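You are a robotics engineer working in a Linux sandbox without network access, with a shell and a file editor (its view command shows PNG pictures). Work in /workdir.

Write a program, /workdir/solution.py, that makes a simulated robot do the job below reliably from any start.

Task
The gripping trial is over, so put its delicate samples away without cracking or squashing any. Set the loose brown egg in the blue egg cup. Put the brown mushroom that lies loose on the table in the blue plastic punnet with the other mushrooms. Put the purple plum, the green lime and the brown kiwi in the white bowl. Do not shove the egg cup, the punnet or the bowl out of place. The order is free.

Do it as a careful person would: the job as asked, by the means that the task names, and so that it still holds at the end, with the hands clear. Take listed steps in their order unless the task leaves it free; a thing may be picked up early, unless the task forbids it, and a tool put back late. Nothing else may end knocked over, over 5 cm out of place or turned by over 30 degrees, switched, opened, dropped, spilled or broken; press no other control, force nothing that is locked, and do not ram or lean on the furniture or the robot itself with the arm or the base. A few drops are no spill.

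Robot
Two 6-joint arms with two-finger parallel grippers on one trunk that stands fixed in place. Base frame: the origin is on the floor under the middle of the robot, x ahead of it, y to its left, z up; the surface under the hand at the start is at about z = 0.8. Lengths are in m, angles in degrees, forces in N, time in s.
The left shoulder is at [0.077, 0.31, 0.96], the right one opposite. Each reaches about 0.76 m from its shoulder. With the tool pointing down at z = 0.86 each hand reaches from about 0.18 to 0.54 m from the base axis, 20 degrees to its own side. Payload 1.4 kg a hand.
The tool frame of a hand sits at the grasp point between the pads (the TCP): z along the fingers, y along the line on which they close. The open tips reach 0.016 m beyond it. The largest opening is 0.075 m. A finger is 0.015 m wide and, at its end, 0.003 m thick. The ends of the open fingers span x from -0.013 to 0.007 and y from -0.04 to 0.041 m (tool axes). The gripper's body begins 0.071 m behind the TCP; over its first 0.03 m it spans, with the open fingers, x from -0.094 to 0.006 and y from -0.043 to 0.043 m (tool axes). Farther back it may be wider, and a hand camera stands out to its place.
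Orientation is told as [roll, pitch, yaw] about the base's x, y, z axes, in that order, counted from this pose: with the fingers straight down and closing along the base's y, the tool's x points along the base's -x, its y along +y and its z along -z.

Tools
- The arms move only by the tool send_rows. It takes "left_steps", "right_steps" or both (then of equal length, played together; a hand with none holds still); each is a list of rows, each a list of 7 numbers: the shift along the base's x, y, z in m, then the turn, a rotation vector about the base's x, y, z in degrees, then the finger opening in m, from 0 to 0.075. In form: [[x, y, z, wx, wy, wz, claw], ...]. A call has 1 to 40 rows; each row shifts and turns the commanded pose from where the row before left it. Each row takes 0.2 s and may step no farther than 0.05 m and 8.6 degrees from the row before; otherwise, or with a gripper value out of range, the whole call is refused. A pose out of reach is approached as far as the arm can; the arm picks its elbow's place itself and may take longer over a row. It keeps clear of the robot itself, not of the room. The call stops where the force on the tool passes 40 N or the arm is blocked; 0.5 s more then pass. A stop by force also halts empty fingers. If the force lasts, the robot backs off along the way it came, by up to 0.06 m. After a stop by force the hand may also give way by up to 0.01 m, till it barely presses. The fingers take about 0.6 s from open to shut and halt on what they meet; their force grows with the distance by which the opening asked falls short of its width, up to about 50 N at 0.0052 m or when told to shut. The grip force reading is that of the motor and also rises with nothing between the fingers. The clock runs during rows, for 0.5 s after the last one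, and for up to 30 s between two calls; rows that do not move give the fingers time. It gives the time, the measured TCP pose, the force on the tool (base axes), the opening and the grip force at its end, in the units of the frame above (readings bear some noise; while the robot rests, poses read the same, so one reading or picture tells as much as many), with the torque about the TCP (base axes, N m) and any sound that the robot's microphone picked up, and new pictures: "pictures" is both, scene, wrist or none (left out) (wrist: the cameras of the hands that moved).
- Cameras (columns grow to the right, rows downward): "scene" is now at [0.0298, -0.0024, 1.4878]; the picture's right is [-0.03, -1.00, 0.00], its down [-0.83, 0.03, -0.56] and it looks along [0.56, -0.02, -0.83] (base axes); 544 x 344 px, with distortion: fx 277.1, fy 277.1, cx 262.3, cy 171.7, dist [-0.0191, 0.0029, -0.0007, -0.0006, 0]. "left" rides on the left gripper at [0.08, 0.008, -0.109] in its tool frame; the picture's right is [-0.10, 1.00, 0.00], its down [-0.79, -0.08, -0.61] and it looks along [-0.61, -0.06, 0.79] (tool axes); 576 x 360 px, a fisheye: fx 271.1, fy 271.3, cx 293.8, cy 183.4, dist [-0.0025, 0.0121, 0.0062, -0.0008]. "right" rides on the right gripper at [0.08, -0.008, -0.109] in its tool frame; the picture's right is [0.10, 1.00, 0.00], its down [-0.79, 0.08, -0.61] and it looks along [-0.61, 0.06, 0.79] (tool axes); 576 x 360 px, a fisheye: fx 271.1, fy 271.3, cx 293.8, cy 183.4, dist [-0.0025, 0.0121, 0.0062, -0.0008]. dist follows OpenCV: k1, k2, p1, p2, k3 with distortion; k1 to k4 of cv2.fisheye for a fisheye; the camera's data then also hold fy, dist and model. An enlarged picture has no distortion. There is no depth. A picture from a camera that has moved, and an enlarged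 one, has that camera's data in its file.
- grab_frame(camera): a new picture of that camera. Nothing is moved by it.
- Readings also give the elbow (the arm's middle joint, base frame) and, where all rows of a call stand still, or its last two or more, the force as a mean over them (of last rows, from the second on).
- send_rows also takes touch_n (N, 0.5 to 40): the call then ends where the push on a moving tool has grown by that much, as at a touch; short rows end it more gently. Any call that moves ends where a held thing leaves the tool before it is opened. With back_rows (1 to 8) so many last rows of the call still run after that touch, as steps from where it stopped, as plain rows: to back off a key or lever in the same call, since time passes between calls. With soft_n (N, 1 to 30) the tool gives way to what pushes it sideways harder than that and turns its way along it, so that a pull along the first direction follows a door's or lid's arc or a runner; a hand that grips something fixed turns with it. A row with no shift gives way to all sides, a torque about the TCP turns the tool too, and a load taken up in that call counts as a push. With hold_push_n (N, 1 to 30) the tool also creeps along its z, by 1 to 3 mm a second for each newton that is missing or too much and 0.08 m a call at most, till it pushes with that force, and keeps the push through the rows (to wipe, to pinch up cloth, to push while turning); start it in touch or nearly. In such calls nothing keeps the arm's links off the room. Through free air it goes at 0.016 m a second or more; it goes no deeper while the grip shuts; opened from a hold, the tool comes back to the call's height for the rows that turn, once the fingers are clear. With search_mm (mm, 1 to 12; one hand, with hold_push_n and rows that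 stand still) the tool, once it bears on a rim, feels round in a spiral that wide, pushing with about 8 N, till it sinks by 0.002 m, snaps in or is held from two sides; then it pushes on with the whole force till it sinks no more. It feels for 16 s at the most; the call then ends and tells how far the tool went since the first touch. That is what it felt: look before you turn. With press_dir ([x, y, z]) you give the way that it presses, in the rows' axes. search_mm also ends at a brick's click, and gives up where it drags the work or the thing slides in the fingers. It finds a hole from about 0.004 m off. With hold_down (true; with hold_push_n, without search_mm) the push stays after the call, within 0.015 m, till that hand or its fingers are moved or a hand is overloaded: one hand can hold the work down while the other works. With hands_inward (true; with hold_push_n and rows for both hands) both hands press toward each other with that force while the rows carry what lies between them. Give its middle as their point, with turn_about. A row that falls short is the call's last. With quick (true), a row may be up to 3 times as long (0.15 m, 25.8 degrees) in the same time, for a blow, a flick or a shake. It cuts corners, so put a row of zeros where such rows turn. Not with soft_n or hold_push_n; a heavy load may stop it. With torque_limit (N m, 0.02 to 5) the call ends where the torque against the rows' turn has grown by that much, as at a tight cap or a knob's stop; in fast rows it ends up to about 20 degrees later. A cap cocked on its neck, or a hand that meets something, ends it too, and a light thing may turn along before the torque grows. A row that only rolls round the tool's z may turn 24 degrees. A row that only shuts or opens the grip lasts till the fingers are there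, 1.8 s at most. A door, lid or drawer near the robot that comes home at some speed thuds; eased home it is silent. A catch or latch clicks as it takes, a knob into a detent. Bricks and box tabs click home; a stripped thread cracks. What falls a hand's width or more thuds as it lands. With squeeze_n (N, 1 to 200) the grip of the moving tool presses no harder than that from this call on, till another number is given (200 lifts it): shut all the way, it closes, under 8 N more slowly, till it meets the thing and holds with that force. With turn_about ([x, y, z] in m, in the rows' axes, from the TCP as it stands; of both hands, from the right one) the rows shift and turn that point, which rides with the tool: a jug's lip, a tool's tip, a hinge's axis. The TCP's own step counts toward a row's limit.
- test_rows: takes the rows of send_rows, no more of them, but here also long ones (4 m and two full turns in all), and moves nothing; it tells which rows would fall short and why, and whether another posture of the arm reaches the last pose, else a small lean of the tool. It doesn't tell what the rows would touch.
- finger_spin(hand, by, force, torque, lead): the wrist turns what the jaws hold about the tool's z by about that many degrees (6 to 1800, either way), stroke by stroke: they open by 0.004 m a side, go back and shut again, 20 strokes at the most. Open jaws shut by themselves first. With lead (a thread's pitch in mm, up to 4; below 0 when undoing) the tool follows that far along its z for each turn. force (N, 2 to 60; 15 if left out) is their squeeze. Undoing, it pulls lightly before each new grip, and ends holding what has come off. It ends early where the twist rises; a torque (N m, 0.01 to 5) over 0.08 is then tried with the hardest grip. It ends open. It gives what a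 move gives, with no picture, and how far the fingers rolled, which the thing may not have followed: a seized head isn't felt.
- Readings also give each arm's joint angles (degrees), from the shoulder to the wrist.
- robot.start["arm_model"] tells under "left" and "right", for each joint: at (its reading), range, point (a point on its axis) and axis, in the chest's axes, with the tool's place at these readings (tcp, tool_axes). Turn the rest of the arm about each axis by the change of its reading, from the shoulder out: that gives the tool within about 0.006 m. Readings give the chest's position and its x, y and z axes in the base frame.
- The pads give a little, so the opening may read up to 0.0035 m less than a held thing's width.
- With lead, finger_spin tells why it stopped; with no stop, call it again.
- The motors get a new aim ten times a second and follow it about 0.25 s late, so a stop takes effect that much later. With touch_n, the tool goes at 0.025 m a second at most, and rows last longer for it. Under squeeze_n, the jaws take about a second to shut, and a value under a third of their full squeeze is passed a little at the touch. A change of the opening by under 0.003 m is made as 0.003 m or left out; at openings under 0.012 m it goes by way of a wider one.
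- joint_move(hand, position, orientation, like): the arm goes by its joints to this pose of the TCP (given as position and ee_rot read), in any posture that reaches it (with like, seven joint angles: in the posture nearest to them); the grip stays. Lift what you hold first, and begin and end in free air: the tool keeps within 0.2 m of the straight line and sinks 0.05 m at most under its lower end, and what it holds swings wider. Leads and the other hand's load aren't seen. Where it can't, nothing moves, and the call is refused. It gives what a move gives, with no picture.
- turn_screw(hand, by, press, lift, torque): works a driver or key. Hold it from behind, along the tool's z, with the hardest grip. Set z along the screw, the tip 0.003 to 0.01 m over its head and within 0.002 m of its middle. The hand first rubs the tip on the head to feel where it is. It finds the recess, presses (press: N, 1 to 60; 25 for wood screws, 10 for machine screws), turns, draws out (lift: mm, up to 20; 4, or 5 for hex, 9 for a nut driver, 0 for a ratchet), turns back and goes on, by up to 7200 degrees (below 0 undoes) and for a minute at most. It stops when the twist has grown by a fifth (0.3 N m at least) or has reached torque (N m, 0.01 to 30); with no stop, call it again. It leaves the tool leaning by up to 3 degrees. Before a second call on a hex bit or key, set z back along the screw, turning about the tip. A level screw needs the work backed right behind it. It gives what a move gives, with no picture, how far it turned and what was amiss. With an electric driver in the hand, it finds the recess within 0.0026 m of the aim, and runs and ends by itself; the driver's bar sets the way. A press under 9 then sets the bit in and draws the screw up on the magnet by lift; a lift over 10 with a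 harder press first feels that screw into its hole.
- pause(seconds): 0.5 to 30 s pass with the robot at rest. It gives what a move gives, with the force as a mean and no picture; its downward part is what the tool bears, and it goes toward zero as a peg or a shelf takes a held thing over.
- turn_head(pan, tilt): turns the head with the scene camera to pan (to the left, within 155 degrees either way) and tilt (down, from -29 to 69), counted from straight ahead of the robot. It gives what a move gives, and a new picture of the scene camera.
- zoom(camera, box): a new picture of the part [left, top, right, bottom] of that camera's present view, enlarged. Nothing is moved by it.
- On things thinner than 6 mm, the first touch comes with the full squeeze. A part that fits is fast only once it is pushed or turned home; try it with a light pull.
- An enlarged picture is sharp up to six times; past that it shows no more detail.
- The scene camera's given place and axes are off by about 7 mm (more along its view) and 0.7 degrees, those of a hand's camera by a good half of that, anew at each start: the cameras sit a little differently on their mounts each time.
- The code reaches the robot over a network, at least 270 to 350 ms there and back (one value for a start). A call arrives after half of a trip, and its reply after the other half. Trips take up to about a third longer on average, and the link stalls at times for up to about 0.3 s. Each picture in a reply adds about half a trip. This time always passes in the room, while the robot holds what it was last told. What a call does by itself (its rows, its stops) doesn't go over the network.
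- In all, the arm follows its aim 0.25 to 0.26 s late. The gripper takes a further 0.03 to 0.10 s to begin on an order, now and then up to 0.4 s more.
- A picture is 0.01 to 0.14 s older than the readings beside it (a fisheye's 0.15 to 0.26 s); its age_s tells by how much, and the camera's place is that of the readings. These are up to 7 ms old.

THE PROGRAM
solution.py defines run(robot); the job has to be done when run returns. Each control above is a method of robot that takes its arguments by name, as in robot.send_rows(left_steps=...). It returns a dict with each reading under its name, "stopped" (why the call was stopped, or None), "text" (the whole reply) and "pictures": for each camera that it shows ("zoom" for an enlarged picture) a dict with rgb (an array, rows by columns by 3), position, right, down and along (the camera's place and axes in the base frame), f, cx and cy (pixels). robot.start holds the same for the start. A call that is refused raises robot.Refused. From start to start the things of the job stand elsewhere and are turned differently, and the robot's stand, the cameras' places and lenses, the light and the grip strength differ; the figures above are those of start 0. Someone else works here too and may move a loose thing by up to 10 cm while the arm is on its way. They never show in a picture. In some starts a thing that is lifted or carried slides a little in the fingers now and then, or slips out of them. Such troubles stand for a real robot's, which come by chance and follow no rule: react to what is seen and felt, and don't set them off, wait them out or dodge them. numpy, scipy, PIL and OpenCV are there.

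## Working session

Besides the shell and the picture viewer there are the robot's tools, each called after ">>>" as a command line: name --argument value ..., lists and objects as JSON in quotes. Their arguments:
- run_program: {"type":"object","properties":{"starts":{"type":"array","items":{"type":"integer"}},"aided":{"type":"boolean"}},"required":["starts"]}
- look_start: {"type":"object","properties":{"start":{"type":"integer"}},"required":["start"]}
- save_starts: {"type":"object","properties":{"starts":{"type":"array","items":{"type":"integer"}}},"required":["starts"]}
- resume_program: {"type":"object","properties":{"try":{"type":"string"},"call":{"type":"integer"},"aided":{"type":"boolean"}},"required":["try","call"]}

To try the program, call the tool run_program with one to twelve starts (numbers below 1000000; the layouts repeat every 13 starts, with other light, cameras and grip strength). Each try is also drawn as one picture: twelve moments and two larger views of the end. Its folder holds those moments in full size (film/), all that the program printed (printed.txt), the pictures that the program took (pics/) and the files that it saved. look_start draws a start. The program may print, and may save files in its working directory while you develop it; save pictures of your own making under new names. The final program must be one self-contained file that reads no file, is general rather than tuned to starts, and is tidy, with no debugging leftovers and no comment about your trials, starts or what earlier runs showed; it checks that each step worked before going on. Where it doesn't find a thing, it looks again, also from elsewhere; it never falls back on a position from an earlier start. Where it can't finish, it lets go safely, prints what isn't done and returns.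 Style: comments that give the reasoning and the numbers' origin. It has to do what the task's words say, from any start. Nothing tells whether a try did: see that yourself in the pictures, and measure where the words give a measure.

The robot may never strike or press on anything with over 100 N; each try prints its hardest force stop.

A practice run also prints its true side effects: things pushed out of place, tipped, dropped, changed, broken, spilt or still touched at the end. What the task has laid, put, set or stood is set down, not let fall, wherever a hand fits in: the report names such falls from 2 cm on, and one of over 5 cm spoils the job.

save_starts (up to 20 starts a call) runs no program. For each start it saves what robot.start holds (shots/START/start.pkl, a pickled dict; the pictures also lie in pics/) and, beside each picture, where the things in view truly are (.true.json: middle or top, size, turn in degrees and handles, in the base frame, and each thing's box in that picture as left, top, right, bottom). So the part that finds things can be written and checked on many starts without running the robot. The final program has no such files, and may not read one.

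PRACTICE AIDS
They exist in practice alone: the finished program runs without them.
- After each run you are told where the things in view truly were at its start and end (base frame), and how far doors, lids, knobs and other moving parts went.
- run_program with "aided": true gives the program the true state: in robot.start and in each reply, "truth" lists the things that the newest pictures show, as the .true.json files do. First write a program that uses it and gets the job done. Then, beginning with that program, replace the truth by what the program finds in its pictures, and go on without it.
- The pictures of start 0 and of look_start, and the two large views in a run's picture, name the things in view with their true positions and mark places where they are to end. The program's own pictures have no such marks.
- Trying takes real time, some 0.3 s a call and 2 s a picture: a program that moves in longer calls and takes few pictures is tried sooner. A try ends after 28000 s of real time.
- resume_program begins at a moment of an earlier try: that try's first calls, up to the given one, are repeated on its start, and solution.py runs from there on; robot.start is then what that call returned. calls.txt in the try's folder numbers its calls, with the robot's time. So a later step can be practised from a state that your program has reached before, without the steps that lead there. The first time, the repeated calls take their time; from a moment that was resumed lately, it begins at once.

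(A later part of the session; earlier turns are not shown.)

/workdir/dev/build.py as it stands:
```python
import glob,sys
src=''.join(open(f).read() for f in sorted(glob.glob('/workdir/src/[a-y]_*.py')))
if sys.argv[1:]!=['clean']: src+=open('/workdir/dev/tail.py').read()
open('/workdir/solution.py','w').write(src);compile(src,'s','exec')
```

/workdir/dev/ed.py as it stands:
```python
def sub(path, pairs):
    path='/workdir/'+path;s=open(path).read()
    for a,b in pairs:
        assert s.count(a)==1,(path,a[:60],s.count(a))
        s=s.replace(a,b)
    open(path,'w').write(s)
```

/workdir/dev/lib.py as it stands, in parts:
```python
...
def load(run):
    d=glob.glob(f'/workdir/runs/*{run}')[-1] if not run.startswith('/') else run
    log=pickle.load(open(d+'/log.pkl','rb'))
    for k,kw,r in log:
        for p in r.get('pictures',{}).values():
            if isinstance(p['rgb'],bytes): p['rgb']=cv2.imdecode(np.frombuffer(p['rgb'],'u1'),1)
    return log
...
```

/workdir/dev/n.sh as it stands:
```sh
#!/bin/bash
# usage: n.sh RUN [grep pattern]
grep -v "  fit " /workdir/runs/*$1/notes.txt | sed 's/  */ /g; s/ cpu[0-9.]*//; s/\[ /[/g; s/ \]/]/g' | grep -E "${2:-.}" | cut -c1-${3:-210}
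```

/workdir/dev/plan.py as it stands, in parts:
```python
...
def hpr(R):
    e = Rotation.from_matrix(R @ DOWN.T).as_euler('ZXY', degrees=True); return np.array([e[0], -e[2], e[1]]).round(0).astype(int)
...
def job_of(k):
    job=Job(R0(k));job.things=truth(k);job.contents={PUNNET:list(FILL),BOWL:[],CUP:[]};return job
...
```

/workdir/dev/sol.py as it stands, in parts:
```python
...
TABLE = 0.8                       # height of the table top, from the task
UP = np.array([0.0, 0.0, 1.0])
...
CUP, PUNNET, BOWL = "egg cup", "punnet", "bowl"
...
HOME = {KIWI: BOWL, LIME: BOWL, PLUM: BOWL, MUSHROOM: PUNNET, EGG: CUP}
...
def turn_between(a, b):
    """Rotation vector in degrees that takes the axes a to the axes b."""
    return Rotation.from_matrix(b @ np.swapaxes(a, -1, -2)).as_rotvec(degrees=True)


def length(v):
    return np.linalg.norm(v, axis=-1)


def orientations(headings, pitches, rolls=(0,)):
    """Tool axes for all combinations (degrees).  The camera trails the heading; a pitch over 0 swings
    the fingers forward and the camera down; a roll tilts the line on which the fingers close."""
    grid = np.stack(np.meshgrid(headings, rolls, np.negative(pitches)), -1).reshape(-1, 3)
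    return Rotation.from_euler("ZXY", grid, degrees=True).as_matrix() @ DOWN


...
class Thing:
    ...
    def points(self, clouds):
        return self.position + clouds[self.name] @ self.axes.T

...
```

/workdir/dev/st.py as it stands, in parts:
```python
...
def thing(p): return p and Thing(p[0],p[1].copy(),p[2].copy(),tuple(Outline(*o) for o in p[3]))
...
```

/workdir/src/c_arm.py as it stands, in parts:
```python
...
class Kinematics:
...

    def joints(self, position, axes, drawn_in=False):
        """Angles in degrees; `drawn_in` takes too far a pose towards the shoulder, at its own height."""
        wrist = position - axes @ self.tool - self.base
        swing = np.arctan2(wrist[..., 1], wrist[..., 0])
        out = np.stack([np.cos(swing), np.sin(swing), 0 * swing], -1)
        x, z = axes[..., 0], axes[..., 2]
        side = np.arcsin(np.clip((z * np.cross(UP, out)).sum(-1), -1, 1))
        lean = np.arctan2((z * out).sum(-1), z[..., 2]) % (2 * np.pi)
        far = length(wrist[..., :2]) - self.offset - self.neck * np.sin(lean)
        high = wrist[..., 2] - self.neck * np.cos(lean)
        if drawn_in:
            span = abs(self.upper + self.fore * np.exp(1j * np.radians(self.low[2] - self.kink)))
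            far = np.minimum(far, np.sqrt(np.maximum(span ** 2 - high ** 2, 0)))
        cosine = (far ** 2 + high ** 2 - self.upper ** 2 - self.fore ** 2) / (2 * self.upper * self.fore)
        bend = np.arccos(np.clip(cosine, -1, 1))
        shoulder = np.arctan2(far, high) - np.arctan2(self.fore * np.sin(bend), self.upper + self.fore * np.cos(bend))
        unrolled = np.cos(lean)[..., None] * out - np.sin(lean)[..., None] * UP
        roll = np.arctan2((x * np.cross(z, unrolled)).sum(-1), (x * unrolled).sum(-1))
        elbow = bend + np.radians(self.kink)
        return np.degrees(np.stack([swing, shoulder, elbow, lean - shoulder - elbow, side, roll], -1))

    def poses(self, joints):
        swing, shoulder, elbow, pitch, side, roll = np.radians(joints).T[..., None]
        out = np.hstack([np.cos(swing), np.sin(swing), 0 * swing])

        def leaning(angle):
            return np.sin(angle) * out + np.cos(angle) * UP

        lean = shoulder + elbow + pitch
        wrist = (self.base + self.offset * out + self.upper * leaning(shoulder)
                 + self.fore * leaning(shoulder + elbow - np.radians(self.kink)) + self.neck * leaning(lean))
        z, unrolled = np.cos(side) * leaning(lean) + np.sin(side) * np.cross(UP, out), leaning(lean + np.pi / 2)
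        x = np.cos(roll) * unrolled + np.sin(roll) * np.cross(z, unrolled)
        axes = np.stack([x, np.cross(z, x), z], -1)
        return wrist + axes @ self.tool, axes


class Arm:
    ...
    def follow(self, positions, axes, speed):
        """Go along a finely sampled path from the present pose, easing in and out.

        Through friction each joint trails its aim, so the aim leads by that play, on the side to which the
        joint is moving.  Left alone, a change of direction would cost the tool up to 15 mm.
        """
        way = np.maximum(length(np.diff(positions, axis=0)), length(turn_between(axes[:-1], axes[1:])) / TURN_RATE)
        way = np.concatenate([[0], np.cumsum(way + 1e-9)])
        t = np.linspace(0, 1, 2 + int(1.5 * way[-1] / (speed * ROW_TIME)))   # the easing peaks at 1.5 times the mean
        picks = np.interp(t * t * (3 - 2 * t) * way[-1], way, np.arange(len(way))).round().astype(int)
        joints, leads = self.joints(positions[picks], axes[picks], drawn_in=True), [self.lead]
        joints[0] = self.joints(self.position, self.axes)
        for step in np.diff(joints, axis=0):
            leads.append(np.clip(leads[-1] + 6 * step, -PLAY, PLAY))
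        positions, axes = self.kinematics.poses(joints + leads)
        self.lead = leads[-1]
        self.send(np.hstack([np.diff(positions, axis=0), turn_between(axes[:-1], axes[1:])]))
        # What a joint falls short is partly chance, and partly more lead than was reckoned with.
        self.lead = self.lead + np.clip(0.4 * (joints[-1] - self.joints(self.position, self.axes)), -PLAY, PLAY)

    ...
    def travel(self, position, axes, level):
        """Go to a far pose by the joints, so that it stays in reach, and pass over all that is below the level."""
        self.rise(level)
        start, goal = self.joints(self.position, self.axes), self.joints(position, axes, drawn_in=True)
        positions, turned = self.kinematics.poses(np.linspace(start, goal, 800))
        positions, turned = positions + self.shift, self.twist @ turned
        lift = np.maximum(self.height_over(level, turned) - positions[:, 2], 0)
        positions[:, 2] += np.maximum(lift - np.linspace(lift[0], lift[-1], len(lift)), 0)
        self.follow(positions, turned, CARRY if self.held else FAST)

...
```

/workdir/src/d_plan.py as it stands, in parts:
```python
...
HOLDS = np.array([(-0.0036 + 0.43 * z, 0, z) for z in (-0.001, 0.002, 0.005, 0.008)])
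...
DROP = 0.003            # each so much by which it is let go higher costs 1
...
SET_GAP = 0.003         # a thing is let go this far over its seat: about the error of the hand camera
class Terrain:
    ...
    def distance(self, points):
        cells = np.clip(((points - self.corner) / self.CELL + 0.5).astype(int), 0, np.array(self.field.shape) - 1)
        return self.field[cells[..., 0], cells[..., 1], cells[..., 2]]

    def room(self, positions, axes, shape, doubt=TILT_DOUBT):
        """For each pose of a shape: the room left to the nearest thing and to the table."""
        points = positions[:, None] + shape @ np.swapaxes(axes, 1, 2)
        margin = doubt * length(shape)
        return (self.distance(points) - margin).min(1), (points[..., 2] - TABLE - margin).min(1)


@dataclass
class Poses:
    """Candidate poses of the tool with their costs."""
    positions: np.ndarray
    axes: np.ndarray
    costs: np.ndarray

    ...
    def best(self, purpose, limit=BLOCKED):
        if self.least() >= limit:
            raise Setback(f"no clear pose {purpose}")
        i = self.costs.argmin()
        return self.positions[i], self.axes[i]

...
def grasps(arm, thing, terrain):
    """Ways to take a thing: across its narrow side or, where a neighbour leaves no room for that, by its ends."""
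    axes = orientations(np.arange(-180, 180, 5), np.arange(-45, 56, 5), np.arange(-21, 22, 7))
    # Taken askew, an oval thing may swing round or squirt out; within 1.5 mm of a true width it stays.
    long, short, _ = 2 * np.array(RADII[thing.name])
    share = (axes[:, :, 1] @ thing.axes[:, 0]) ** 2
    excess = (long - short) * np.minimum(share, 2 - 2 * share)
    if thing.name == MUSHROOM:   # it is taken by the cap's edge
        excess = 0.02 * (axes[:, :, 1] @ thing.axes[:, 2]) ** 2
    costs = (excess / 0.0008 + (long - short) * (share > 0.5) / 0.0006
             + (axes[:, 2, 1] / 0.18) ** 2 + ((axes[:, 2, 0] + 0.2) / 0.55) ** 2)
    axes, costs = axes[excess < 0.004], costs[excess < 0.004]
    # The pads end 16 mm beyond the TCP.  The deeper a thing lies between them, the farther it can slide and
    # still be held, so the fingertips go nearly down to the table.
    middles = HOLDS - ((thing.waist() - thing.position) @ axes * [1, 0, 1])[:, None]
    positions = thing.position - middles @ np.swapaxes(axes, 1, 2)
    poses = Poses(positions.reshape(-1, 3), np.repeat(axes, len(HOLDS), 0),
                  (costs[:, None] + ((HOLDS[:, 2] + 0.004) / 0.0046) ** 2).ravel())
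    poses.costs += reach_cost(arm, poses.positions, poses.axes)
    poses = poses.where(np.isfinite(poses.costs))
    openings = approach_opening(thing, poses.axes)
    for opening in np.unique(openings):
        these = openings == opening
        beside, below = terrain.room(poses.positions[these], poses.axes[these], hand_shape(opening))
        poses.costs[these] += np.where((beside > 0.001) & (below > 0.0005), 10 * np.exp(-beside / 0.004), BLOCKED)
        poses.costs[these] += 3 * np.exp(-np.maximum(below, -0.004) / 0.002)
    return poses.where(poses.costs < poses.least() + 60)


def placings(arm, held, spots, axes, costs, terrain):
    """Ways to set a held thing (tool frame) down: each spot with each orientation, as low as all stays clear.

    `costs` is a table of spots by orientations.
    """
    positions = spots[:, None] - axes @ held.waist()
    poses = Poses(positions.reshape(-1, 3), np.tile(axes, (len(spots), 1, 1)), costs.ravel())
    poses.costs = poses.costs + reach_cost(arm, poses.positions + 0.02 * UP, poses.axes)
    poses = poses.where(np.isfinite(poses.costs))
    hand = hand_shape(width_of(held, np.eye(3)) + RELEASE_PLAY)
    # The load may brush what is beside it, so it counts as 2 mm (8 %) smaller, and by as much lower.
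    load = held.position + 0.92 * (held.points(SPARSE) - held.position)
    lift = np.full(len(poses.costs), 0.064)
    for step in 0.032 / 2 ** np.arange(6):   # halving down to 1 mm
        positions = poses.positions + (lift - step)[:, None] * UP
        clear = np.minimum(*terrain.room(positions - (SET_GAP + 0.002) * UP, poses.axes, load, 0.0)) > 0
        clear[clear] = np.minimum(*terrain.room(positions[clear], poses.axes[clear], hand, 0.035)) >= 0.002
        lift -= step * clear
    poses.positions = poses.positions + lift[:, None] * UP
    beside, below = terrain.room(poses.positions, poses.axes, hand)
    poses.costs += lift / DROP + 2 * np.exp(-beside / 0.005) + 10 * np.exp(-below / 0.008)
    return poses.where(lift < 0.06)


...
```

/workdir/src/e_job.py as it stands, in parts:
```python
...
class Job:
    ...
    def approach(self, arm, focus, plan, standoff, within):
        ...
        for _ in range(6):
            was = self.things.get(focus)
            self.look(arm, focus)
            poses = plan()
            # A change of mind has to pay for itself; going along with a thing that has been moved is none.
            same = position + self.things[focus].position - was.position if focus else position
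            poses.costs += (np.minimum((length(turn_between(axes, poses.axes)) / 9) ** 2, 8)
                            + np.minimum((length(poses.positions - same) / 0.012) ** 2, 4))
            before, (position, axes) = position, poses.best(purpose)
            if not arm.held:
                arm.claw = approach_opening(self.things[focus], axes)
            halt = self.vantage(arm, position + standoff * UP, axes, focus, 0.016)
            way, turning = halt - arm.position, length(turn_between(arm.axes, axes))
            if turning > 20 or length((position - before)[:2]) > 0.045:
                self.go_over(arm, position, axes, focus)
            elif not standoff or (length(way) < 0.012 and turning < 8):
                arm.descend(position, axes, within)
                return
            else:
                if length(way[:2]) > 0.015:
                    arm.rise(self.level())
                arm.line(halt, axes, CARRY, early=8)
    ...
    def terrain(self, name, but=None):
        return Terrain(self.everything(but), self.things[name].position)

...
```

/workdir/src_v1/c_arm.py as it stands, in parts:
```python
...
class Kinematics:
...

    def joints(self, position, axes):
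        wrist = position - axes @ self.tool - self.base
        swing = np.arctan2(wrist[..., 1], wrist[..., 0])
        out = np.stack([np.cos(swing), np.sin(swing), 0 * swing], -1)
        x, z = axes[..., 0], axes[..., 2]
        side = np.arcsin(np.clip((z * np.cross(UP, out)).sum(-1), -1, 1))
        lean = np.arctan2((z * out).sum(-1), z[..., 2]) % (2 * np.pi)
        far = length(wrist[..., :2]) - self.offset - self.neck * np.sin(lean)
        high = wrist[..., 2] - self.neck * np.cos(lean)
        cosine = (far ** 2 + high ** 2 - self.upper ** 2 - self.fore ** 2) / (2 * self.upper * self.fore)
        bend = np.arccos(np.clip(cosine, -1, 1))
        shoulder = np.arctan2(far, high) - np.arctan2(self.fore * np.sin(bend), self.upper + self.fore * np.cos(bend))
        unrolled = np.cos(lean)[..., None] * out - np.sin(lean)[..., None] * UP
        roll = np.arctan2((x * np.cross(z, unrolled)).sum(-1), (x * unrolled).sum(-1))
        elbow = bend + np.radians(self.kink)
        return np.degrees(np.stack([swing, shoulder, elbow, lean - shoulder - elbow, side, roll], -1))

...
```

```bash
cd /workdir/dev; cat ed.py; python - <<'E'
from ed import sub
sub('src/c_arm.py',[
('''    def poses(self, joints):
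        swing, shoulder,''','''    def nearest(self, position, axes):
        """Joints for poses that may be out of reach.  Where the wrist cannot bend down that far, the fingers
        lean forward about the TCP; the robot itself would break off the call there."""
        for _ in range(8):
            joints = self.joints(position, axes, drawn_in=True)
            swing, excess = np.radians(joints[..., :1]), np.maximum(joints[..., 3:4] + 1.5 - self.high[3], 0)
            hinge = np.sin(swing) * [1, 0, 0] - np.cos(swing) * [0, 1, 0]
            axes = Rotation.from_rotvec(0.5 * excess * hinge, degrees=True).as_matrix() @ axes
        return joints

    def poses(self, joints):
        swing, shoulder,'''),
('''    def joints(self, position, axes, drawn_in=False):
        return self.kinematics.joints(position - self.shift, self.twist.T @ axes, drawn_in)
''','''    def joints(self, position, axes):
        return self.kinematics.joints(position - self.shift, self.twist.T @ axes)

    def nearest(self, position, axes):
        return self.kinematics.nearest(position - self.shift, self.twist.T @ axes)
'''),
("self.joints(positions[picks], axes[picks], drawn_in=True), [self.lead]","self.nearest(positions[picks], axes[picks]), [self.lead]"),
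("self.joints(position, axes, drawn_in=True)\n        positions, turned","self.nearest(position, axes)\n        positions, turned"),
])
sub('src/e_job.py',[
('''            before, (position, axes) = position, poses.best(purpose)
''','''            before, (position, axes) = (position, axes), poses.best(purpose)
'''),
("if turning > 20 or length((position - before)[:2]) > 0.045:","if length(turn_between(before[1], axes)) > 20 or length((position - before[0])[:2]) > 0.045:"),
])
sub('src/d_plan.py',[
('''    # The pads end 16 mm beyond the TCP.  The deeper a thing lies between them, the farther it can slide and
    # still be held, so the fingertips go nearly down to the table.
''','''    # The pads end 16 mm beyond the TCP.  The deeper a thing lies between them, the farther it can slide and
    # still be held.  But in the bowl the fingertips have to find room beside the fruit.
    depth = 0.001 if HOME[thing.name] == BOWL else -0.004
'''),
("((HOLDS[:, 2] + 0.004) / 0.0046) ** 2","((HOLDS[:, 2] - depth) / 0.0046) ** 2"),
('''    lift = np.full(len(poses.costs), 0.064)
    for step in 0.032 / 2 ** np.arange(6):   # halving down to 1 mm
        positions = poses.positions + (lift - step)[:, None] * UP
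        clear = np.minimum(*terrain.room(positions - (SET_GAP + 0.002) * UP, poses.axes, load, 0.0)) > 0
        clear[clear] = np.minimum(*terrain.room(positions[clear], poses.axes[clear], hand, 0.035)) >= 0.002
        lift -= step * clear
    poses.positions = poses.positions + lift[:, None] * UP
    beside, below = terrain.room(poses.positions, poses.axes, hand)
    poses.costs += lift / DROP + 2 * np.exp(-beside / 0.005) + 10 * np.exp(-below / 0.008)
''','''    rest = terrain.lift(poses.positions - (SET_GAP + 0.002) * UP, poses.axes, load, 0.0, 0.0)
    lift = np.maximum(rest, terrain.lift(poses.positions, poses.axes, hand, 0.035, 0.002))
    poses.positions = poses.positions + lift[:, None] * UP
    beside, below = terrain.room(poses.positions, poses.axes, hand)
    # To roll down from where it rests is half as bad as to fall.
    poses.costs += (lift - rest / 2) / DROP + 2 * np.exp(-beside / 0.005) + 10 * np.exp(-below / 0.008)
'''),
('''        return (self.distance(points) - margin).min(1), (points[..., 2] - TABLE - margin).min(1)
''','''        return (self.distance(points) - margin).min(1), (points[..., 2] - TABLE - margin).min(1)

    def lift(self, positions, axes, shape, doubt, room):
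        """By how much each pose has to be raised to leave that much room (by halving, down to 1 mm)."""
        lift = np.full(len(positions), 0.064)
        for step in 0.032 / 2 ** np.arange(6):
            lift -= step * (np.minimum(*self.room(positions + (lift - step)[:, None] * UP, axes, shape, doubt)) > room)
        return lift
'''),
])
E
python plan.py; python bw2.py
```

```text
def sub(path, pairs):
    path='/workdir/'+path;s=open(path).read()
    for a,b in pairs:
        assert s.count(a)==1,(path,a[:60],s.count(a))
        s=s.replace(a,b)
    open(path,'w').write(s)
0 | kiwi r4 z2 5>28 41 | lime r6 z2 5>20 56 | plum r9 z2 20>52 68 | mush l9 z-1 0>28 44 | egg l11 z5 [80 20  0]>[-123  -54    0] 73 0.8s
1 | kiwi r7 z2 15>52 44 | lime r7 z2 20>44 60 | plum r12 z2 35>60 86 | mush l9 z2 30>44 50 | egg l11 z5 [-25  30   0]>[-101  -50    0] 73 0.4s
2 | kiwi r6 z2 45>52 48 | lime r12 z2 50>36 66 | plum r11 z2 20>60 87 | mush l9 z-1 0>28 43 | egg l10 z2 [-75  -5   0]>[-23  62   0] 78 0.7s
3 | kiwi r9 z2 50>44 44 | lime r8 z2 15>36 61 | plum r11 z2 40>60 79 | mush l9 z-1 10>36 44 | egg l16 z5 [ 5 50  0]>[-106  -46   10] 78 0.4s
4 | kiwi r4 z2 15>28 46 | lime r6 z2 5>20 58 | plum r9 z2 10>28 66 | mush l6 z-1 0>12 37 | egg l12 z5 [15 45  0]>[118 -54   0] 73 0.7s
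5 | kiwi r5 z2 35>44 46 | lime r6 z2 5>36 58 | plum r11 z2 40>60 80 | mush l8 z-1 5>28 47 | egg l11 z2 [ 90 -15   0]>[-24  62   0] 78 0.6s
6 | kiwi r5 z2 25>44 42 | lime r6 z2 15>20 57 | plum r9 z2 35>44 67 | mush l9 z-1 0>28 44 | egg l11 z2 [-60 -10   0]>[-2 62  0] 78 0.6s
7 | kiwi r6 z2 30>52 50 | lime r6 z2 15>36 53 | plum r11 z2 25>60 84 | mush l10 z-1 0>28 48 | egg l11 z2 [110 -25   0]>[16 62  0] 78 0.6s
8 | kiwi r4 z2 15>28 43 | lime r6 z2 5>20 57 | plum r8 z2 35>28 63 | mush l8 z-1 0>20 34 | egg l13 z2 [-20  45   0]>[120 -46   0] 75 0.5s
9 | kiwi r4 z2 0>28 42 | lime r5 z2 5>20 52 | plum r8 z2 10>28 66 | mush l5 z-1 0>4 35 | egg l14 z5 [-100   30    0]>[128 -54  10] 77 0.7s
10 | kiwi r6 z2 20>52 46 | lime r6 z2 10>44 60 | plum r12 z2 40>52 88 | mush l10 z2 25>44 50 | egg l11 z2 [100 -15   0]>[-28  62   0] 78 0.5s
11 | kiwi r5 z2 20>36 43 | lime r6 z2 5>20 57 | plum r9 z2 20>52 74 | mush l9 z-1 5>28 48 | egg l30 z8 [ 80   5 -14]>[-111  -22   10] 77 0.4s
12 | kiwi r5 z2 25>44 42 | lime r6 z2 5>36 57 | plum r9 z2 30>36 76 | mush l9 z-1 0>28 48 | egg l11 z5 [35 45  0]>[117 -50   0] 73 0.5s
26.852481670056832
21.82714434533382
19.310407605052404
1+0 | r[17 52] s13 [24  6 44]>34 | r[17 44] s26 [-30 -12  66]>45 | r[17 52] s26 [  6 -30  78]>55 | l[-16  44] s16 [-20  -5  50]>50 d=646
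1+0.02 | r[17 44] s15 [-30  -6  58]>34 | r[17 60] s12 [30  6 71]>45 | r[17 60] s29 [  6 -24  81]>55 | l[-16  52] s21 [-15   0  50]>50 d=665
1+0.04 | r[ 1 52] s17 [-30   0  61]>34 | r[ 1 60] s21 [  0 -30  77]>47 | r[31 52] s19 [-30 -30  80]>59 | l[-15  52] s11 [-20  -5  52]>52 d=684
1+0.06 | r[16 52] s10 [-30  -6  62]>34 | r[16 60] s19 [-12 -30  79]>45 | r[16 60] s18 [-12 -30  82]>57 | l[-15  52] s11 [-30  45  61]>61 d=703
1+0.08 | r[30 60] s12 [-30 -18  69]>34 | r[15 60] s11 [-30   6  83]>53 | r[15 60] s20 [-42   0  83]>30 | l[ 1 60] s14 [-30  45  62]>62 d=722
```

```bash
cd /workdir/dev; python - <<'E'
from plan import *
job=job_of(0);a=job.arms[0];k=a.kinematics
for z in (.82,.86,.9,.94,.98):
  for p in (-10,-30,-50):
    P=np.array([.48,.417,z]);A=orientations([-25],[p])[0]
    j=a.nearest(P,A);q,B=k.poses(j[None]);print(z,p,a.joints(P,A)[3].round(1),j[3].round(1),((q[0]-P)*1000).round(1),hpr(B[0]))
E
./n.sh 019_start23 "mushroom|!" 220 | head -60
```

```text
0.82 -10 76.7 76.7 [ 0. -0. -0.] [-25 -10   0]
0.82 -30 107.4 86.8 [-6.3 -0.8  0. ] [-24 -20   6]
0.82 -50 120.6 87.3 [-9.5 -0.9  0. ] [-22 -24  14]
0.86 -10 84.9 84.9 [ 0. -0. -0.] [-25 -10   0]
0.86 -30 111.5 86.5 [0. 0. 0.] [-24 -16   8]
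0.86 -50 124.5 86.3 [ 0.  0. -0.] [-20 -19  17]
0.9 -10 96.4 86.1 [ 0.  0. -0.] [-25  -7   2]
0.9 -30 115.6 86.5 [0. 0. 0.] [-23 -13  11]
0.9 -50 128.3 86.3 [ 0.  0. -0.] [-19 -15  19]
0.94 -10 107.9 86.3 [ 0.  0. -0.] [-25  -3   5]
0.94 -30 119.5 86.3 [ 0.  0. -0.] [-22  -8  13]
0.94 -50 132.1 86.5 [ 0. -0.  0.] [-18 -10  20]
0.98 -10 111.7 85.9 [ 0. -0.  0.] [-24   2   8]
0.98 -30 123.2 86.4 [ 0.  0. -0.] [-21  -3  16]
0.98 -50 135.7 86.4 [ 0.  0. -0.] [-15  -5  23]
 mushroom [518.7 12.4 823.8] h0/d3 err[-12.3 -3.6 0.]
 vacancy hand mushroom 0.68
 vacancy head mushroom 1.0
#24 ! look the mushroom is not where it was
#24 ! approach the mushroom is not where it was
#24 ! take the mushroom is not where it was
 !! step the mushroom is not where it was
 mushroom [583.1 85.5 821.4] h-39/d73 err[-9.9 -8.5 -1.4]
 mushroom [582.7 84.8 821.2] h-5/d80 err[-10.3 -9.2 -1.6]
 mushroom [582.7 85.1 821.3] h5/d77 err[-10.3 -8.9 -1.5]
 cost left mushroom 28.8
 cost right mushroom 41.7
#115 ! look the mushroom is not where it was
#115 ! approach the mushroom is not where it was
#115 ! take the mushroom is not where it was
 !! step the mushroom is not where it was
 mushroom [582.8 85. 821.3] h-47/d78 err[-10.2 -9. -1.5]
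 cost left mushroom 37.9
 cost right mushroom 42.3
#125 t=210 look left mushroom at[551.2 84.1 924.5][0. 45. 0.] shift[-23.8 -13.1 -27.] twist[4.3 -12.6 -1.] h-12/d81 err[-24.9 -1.2 -4.4]
#128 ! look the mushroom is not where it was
#128 ! approach the mushroom is not where it was
#128 ! take the mushroom is not where it was
 !! step the mushroom is not where it was
 mushroom [583.2 85.4 821.4] h-44/d73 err[-9.8 -8.6 -1.4]
#137 ! look the egg is not where it was
#137 ! approach the egg is not where it was
#137 ! take the egg is not where it was
 !! step the egg is not where it was
#143 ! look the egg is not where it was
#143 ! approach the egg is not where it was
#143 ! take the egg is not where it was
 !! step the egg is not where it was
 mushroom [583.1 85.1 821.3] h-51/d74 err[-9.9 -8.9 -1.5]
 cost left mushroom 37.1
 cost right mushroom 41.3
#151 t=268 look left mushroom at[558.3 90.6 933.9][2. 43. -0.] shift[-25.1 -12.5 -15.2] twist[4.1 -9.1 -1.9] h-48/d45 err[-17.8 -9. -5.7]
#154 ! look the mushroom is not where it was
#154 ! approach the mushroom is not where it was
#154 ! take the mushroom is not where it was
 !! step the mushroom is not where it was
 mushroom [583.1 85.3 821.4] h-50/d74 err[-9.9 -8.7 -1.4]
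 cost left mushroom 34.0
 cost right mushroom 41.3
#162 ! look the bowl is not where it was
#162 ! approach the bowl is not where it was
#162 ! take the bowl is not where it was
 !! step the bowl is not where it was
 mushroom [583.2 85.1 821.3] h-44/d75 err[-9.8 -8.9 -1.5]
#168 ! look the egg is not where it was
#168 ! approach the egg is not where it was
#168 ! take the egg is not where it was
 !! step the egg is not where it was
 mushroom [582.7 85.3 821.3] h4/d78 err[-10.3 -8.7 -1.5]
 mushroom [583.2 85.1 821.3] h-47/d74 err[-9.8 -8.9 -1.5]
 cost left mushroom 30.1
 cost right mushroom 41.5
#214 t=387 look left mushroom at[563.1 78.1 924.4][2. 35. 1.] shift[-16.6 -8.4 -4.7] twist[3. -4.6 -2.4] h-39/d49 err[-9.9 -4.8 2.9]
#219 ! look the bowl is not where it was
#219 ! approach the bowl is not where it was
```

```bash
cd /workdir/dev; cat > tipped.py <<'E'
import pickle,glob,sys,numpy as np
for d in sorted(glob.glob('/workdir/runs/*')):
    if not sys.argv[1]<=d.split('/')[-1][:3]<=sys.argv[2]: continue
    try: L=pickle.load(open(d+'/log.pkl','rb'))
    except: continue
    first={};out={}
    for n,(k,kw,r) in enumerate(L):
        for t in r.get('truth') or []:
            c=np.array(t['centre'])
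            if c[0]>.95: continue
            first.setdefault(t['name'],c)
            if np.linalg.norm(c-first[t['name']])>.02 and t['name'] not in out and abs(c[2]-first[t['name']][2])<.008 and (t['name'] in('egg cup','cereal bowl','mushroom punnet') or c[2]<.828):
                out[t['name']]=f"{t['name']}@{n} {np.linalg.norm(c-first[t['name']])*1000:.0f}mm tilt {t.get('tilt')}"
    if out: print(d.split('/')[-1],*out.values(),sep=' | ')
E
python tipped.py 010 019; python build.py
```

```text
010_start1 | small brown mushroom@0 124mm tilt 166 | white mushroom@0 69mm tilt 53 | brown mushroom@105 161mm tilt 0
010_start3 | small brown mushroom@0 92mm tilt 161 | white mushroom@0 69mm tilt 53 | brown mushroom@107 104mm tilt 0 | egg cup@115 92mm tilt 0 | egg@140 107mm tilt 93
011_start10 | small brown mushroom@0 92mm tilt 161 | white mushroom@0 69mm tilt 53 | brown mushroom@112 141mm tilt 2
011_start11 | small brown mushroom@0 91mm tilt 164 | white mushroom@0 69mm tilt 53 | brown mushroom@113 99mm tilt 2
011_start12 | small brown mushroom@0 47mm tilt 161 | white mushroom@17 69mm tilt 55 | brown mushroom@123 191mm tilt 0
011_start2 | cereal bowl@17 86mm tilt 0 | small brown mushroom@17 47mm tilt 161 | white mushroom@17 69mm tilt 53 | brown mushroom@132 179mm tilt 48
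011_start4 | small brown mushroom@0 92mm tilt 161 | white mushroom@0 69mm tilt 53 | brown mushroom@111 138mm tilt 0
011_start7 | small brown mushroom@0 124mm tilt 166 | white mushroom@0 69mm tilt 53 | brown mushroom@99 49mm tilt 3
011_start8 | small brown mushroom@0 124mm tilt 166 | white mushroom@17 69mm tilt 55 | brown mushroom@119 146mm tilt 0
011_start9 | small brown mushroom@0 124mm tilt 166 | white mushroom@17 69mm tilt 53 | brown mushroom@111 121mm tilt 0
012_start11 | small brown mushroom@0 91mm tilt 164 | white mushroom@0 69mm tilt 53 | brown mushroom@108 103mm tilt 8
012_start12 | small brown mushroom@0 47mm tilt 161 | white mushroom@17 69mm tilt 55 | brown mushroom@112 190mm tilt 18 | egg@145 49mm tilt 98
012_start14 | small brown mushroom@0 124mm tilt 166 | white mushroom@0 69mm tilt 53 | brown mushroom@115 166mm tilt 0
012_start16 | small brown mushroom@0 92mm tilt 161 | white mushroom@0 69mm tilt 53 | brown mushroom@135 101mm tilt 0
013_start13 | small brown mushroom@0 47mm tilt 161 | white mushroom@17 69mm tilt 55 | brown mushroom@114 186mm tilt 53
013_start15 | cereal bowl@17 56mm tilt 0 | small brown mushroom@17 47mm tilt 161 | white mushroom@17 69mm tilt 53 | kiwi@40 239mm tilt None | brown mushroom@146 180mm tilt 23
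013_start17 | small brown mushroom@0 92mm tilt 161 | white mushroom@0 69mm tilt 53 | brown mushroom@131 141mm tilt 0 | egg@168 58mm tilt 93
013_start18 | small brown mushroom@0 124mm tilt 166 | white mushroom@0 69mm tilt 53 | brown mushroom@113 109mm tilt 53
013_start19 | small brown mushroom@0 47mm tilt 161 | white mushroom@17 69mm tilt 55 | brown mushroom@121 121mm tilt 0
013_start20 | small brown mushroom@0 124mm tilt 166 | white mushroom@0 69mm tilt 53 | brown mushroom@117 125mm tilt 1
013_start21 | small brown mushroom@0 124mm tilt 166 | white mushroom@17 69mm tilt 55 | brown mushroom@113 143mm tilt 0
013_start22 | small brown mushroom@0 124mm tilt 166 | white mushroom@17 69mm tilt 53 | brown mushroom@110 129mm tilt 9
013_start23 | small brown mushroom@0 92mm tilt 161 | white mushroom@0 69mm tilt 53 | brown mushroom@119 134mm tilt 53
013_start24 | small brown mushroom@0 91mm tilt 164 | white mushroom@0 69mm tilt 53 | brown mushroom@138 50mm tilt 2 | egg@210 33mm tilt 81
013_start27 | small brown mushroom@0 124mm tilt 166 | white mushroom@0 69mm tilt 53 | brown mushroom@104 74mm tilt 56 | egg@161 97mm tilt 105
013_start29 | small brown mushroom@0 92mm tilt 161 | white mushroom@0 69mm tilt 53 | brown mushroom@120 104mm tilt 0
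014_start17 | small brown mushroom@0 92mm tilt 161 | white mushroom@0 69mm tilt 53 | brown mushroom@122 140mm tilt 0
014_start22 | small brown mushroom@0 124mm tilt 166 | white mushroom@17 69mm tilt 53 | brown mushroom@111 127mm tilt 10
014_start24 | small brown mushroom@0 91mm tilt 164 | white mushroom@0 69mm tilt 53 | brown mushroom@99 85mm tilt 95
014_start27 | small brown mushroom@0 124mm tilt 166 | white mushroom@0 69mm tilt 53 | brown mushroom@118 165mm tilt 0
014_start40 | small brown mushroom@0 124mm tilt 166 | white mushroom@0 69mm tilt 53 | brown mushroom@112 169mm tilt 2
014_start41 | small brown mushroom@17 47mm tilt 161 | white mushroom@17 69mm tilt 53 | brown mushroom@113 172mm tilt 22
014_start42 | small brown mushroom@0 124mm tilt 166 | white mushroom@0 69mm tilt 53 | brown mushroom@122 103mm tilt 0
014_start43 | small brown mushroom@0 92mm tilt 161 | white mushroom@0 69mm tilt 53 | brown mushroom@155 142mm tilt 8
014_start44 | small brown mushroom@0 124mm tilt 166 | white mushroom@0 69mm tilt 53 | brown mushroom@111 112mm tilt 53
014_start45 | small brown mushroom@0 47mm tilt 161 | white mushroom@17 69mm tilt 55 | brown mushroom@117 133mm tilt 0
014_start46 | small brown mushroom@0 124mm tilt 166 | white mushroom@0 69mm tilt 53 | brown mushroom@116 118mm tilt 27
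014_start47 | small brown mushroom@0 124mm tilt 166 | white mushroom@17 69mm tilt 55 | brown mushroom@100 81mm tilt 46
016_start59 | small brown mushroom@0 124mm tilt 166 | white mushroom@0 69mm tilt 53 | brown mushroom@97 86mm tilt 0
017_start60 | small brown mushroom@0 124mm tilt 166 | white mushroom@17 69mm tilt 55 | brown mushroom@115 143mm tilt 0
017_start61 | small brown mushroom@0 124mm tilt 166 | white mushroom@17 69mm tilt 53 | brown mushroom@122 130mm tilt 0
017_start62 | small brown mushroom@0 92mm tilt 161 | white mushroom@0 69mm tilt 53
017_start63 | small brown mushroom@0 91mm tilt 164 | white mushroom@0 69mm tilt 53 | cereal bowl@21 69mm tilt 0 | brown mushroom@160 94mm tilt 17
017_start64 | small brown mushroom@0 47mm tilt 161 | white mushroom@17 69mm tilt 55 | brown mushroom@113 196mm tilt 22
017_start65 | small brown mushroom@0 47mm tilt 161 | white mushroom@17 69mm tilt 55 | brown mushroom@108 195mm tilt 23
017_start66 | small brown mushroom@0 124mm tilt 166 | white mushroom@0 69mm tilt 53 | brown mushroom@122 166mm tilt 0
017_start67 | small brown mushroom@17 47mm tilt 161 | white mushroom@17 69mm tilt 55 | brown mushroom@135 166mm tilt 45
017_start68 | small brown mushroom@0 92mm tilt 161 | white mushroom@0 69mm tilt 53 | brown mushroom@195 108mm tilt 21
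017_start69 | small brown mushroom@0 92mm tilt 161 | white mushroom@0 69mm tilt 53 | brown mushroom@106 84mm tilt 49
017_start70 | small brown mushroom@0 124mm tilt 166 | white mushroom@0 69mm tilt 53 | brown mushroom@113 112mm tilt 53
017_start71 | small brown mushroom@0 47mm tilt 161 | white mushroom@17 69mm tilt 55 | brown mushroom@120 132mm tilt 0
018_start0 | small brown mushroom@0 47mm tilt 161 | white mushroom@17 69mm tilt 55 | brown mushroom@119 187mm tilt 53
018_start2 | small brown mushroom@17 47mm tilt 161 | white mushroom@17 69mm tilt 53 | brown mushroom@122 178mm tilt 17
018_start4 | small brown mushroom@0 92mm tilt 161 | white mushroom@0 69mm tilt 53 | brown mushroom@121 141mm tilt 53
018_start6 | small brown mushroom@0 47mm tilt 161 | white mushroom@17 69mm tilt 55 | brown mushroom@120 118mm tilt 0
018_start7 | small brown mushroom@0 124mm tilt 166 | white mushroom@0 69mm tilt 53 | brown mushroom@113 118mm tilt 18
018_start8 | small brown mushroom@0 124mm tilt 166 | white mushroom@17 69mm tilt 55 | brown mushroom@132 149mm tilt 0
019_start13 | small brown mushroom@0 47mm tilt 161 | white mushroom@17 69mm tilt 55 | brown mushroom@112 190mm tilt 53
019_start23 | small brown mushroom@0 92mm tilt 161 | white mushroom@0 69mm tilt 53 | brown mushroom@21 67mm tilt 49
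019_start27 | small brown mushroom@0 124mm tilt 166 | white mushroom@0 69mm tilt 53 | brown mushroom@120 166mm tilt 0
019_start62 | small brown mushroom@0 92mm tilt 161 | white mushroom@0 69mm tilt 53 | brown mushroom@117 149mm tilt 2
019_start63 | small brown mushroom@0 91mm tilt 164 | white mushroom@0 69mm tilt 53 | brown mushroom@136 100mm tilt 4
019_start68 | small brown mushroom@0 92mm tilt 161 | white mushroom@0 69mm tilt 53 | brown mushroom@103 71mm tilt 165
019_start72 | small brown mushroom@0 124mm tilt 166 | white mushroom@0 69mm tilt 53 | cereal bowl@17 55mm tilt 0 | brown mushroom@118 113mm tilt 53
019_start73 | small brown mushroom@0 124mm tilt 166 | white mushroom@17 69mm tilt 55 | brown mushroom@112 149mm tilt 9
019_start74 | small brown mushroom@0 124mm tilt 166 | white mushroom@17 69mm tilt 53 | brown mushroom@121 120mm tilt 53
019_start75 | small brown mushroom@0 92mm tilt 161 | white mushroom@0 69mm tilt 53 | brown mushroom@114 151mm tilt 2
019_start76 | small brown mushroom@0 91mm tilt 164 | white mushroom@0 69mm tilt 53 | brown mushroom@116 92mm tilt 0
019_start77 | small brown mushroom@0 47mm tilt 161 | white mushroom@17 69mm tilt 55 | brown mushroom@110 181mm tilt 53
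```

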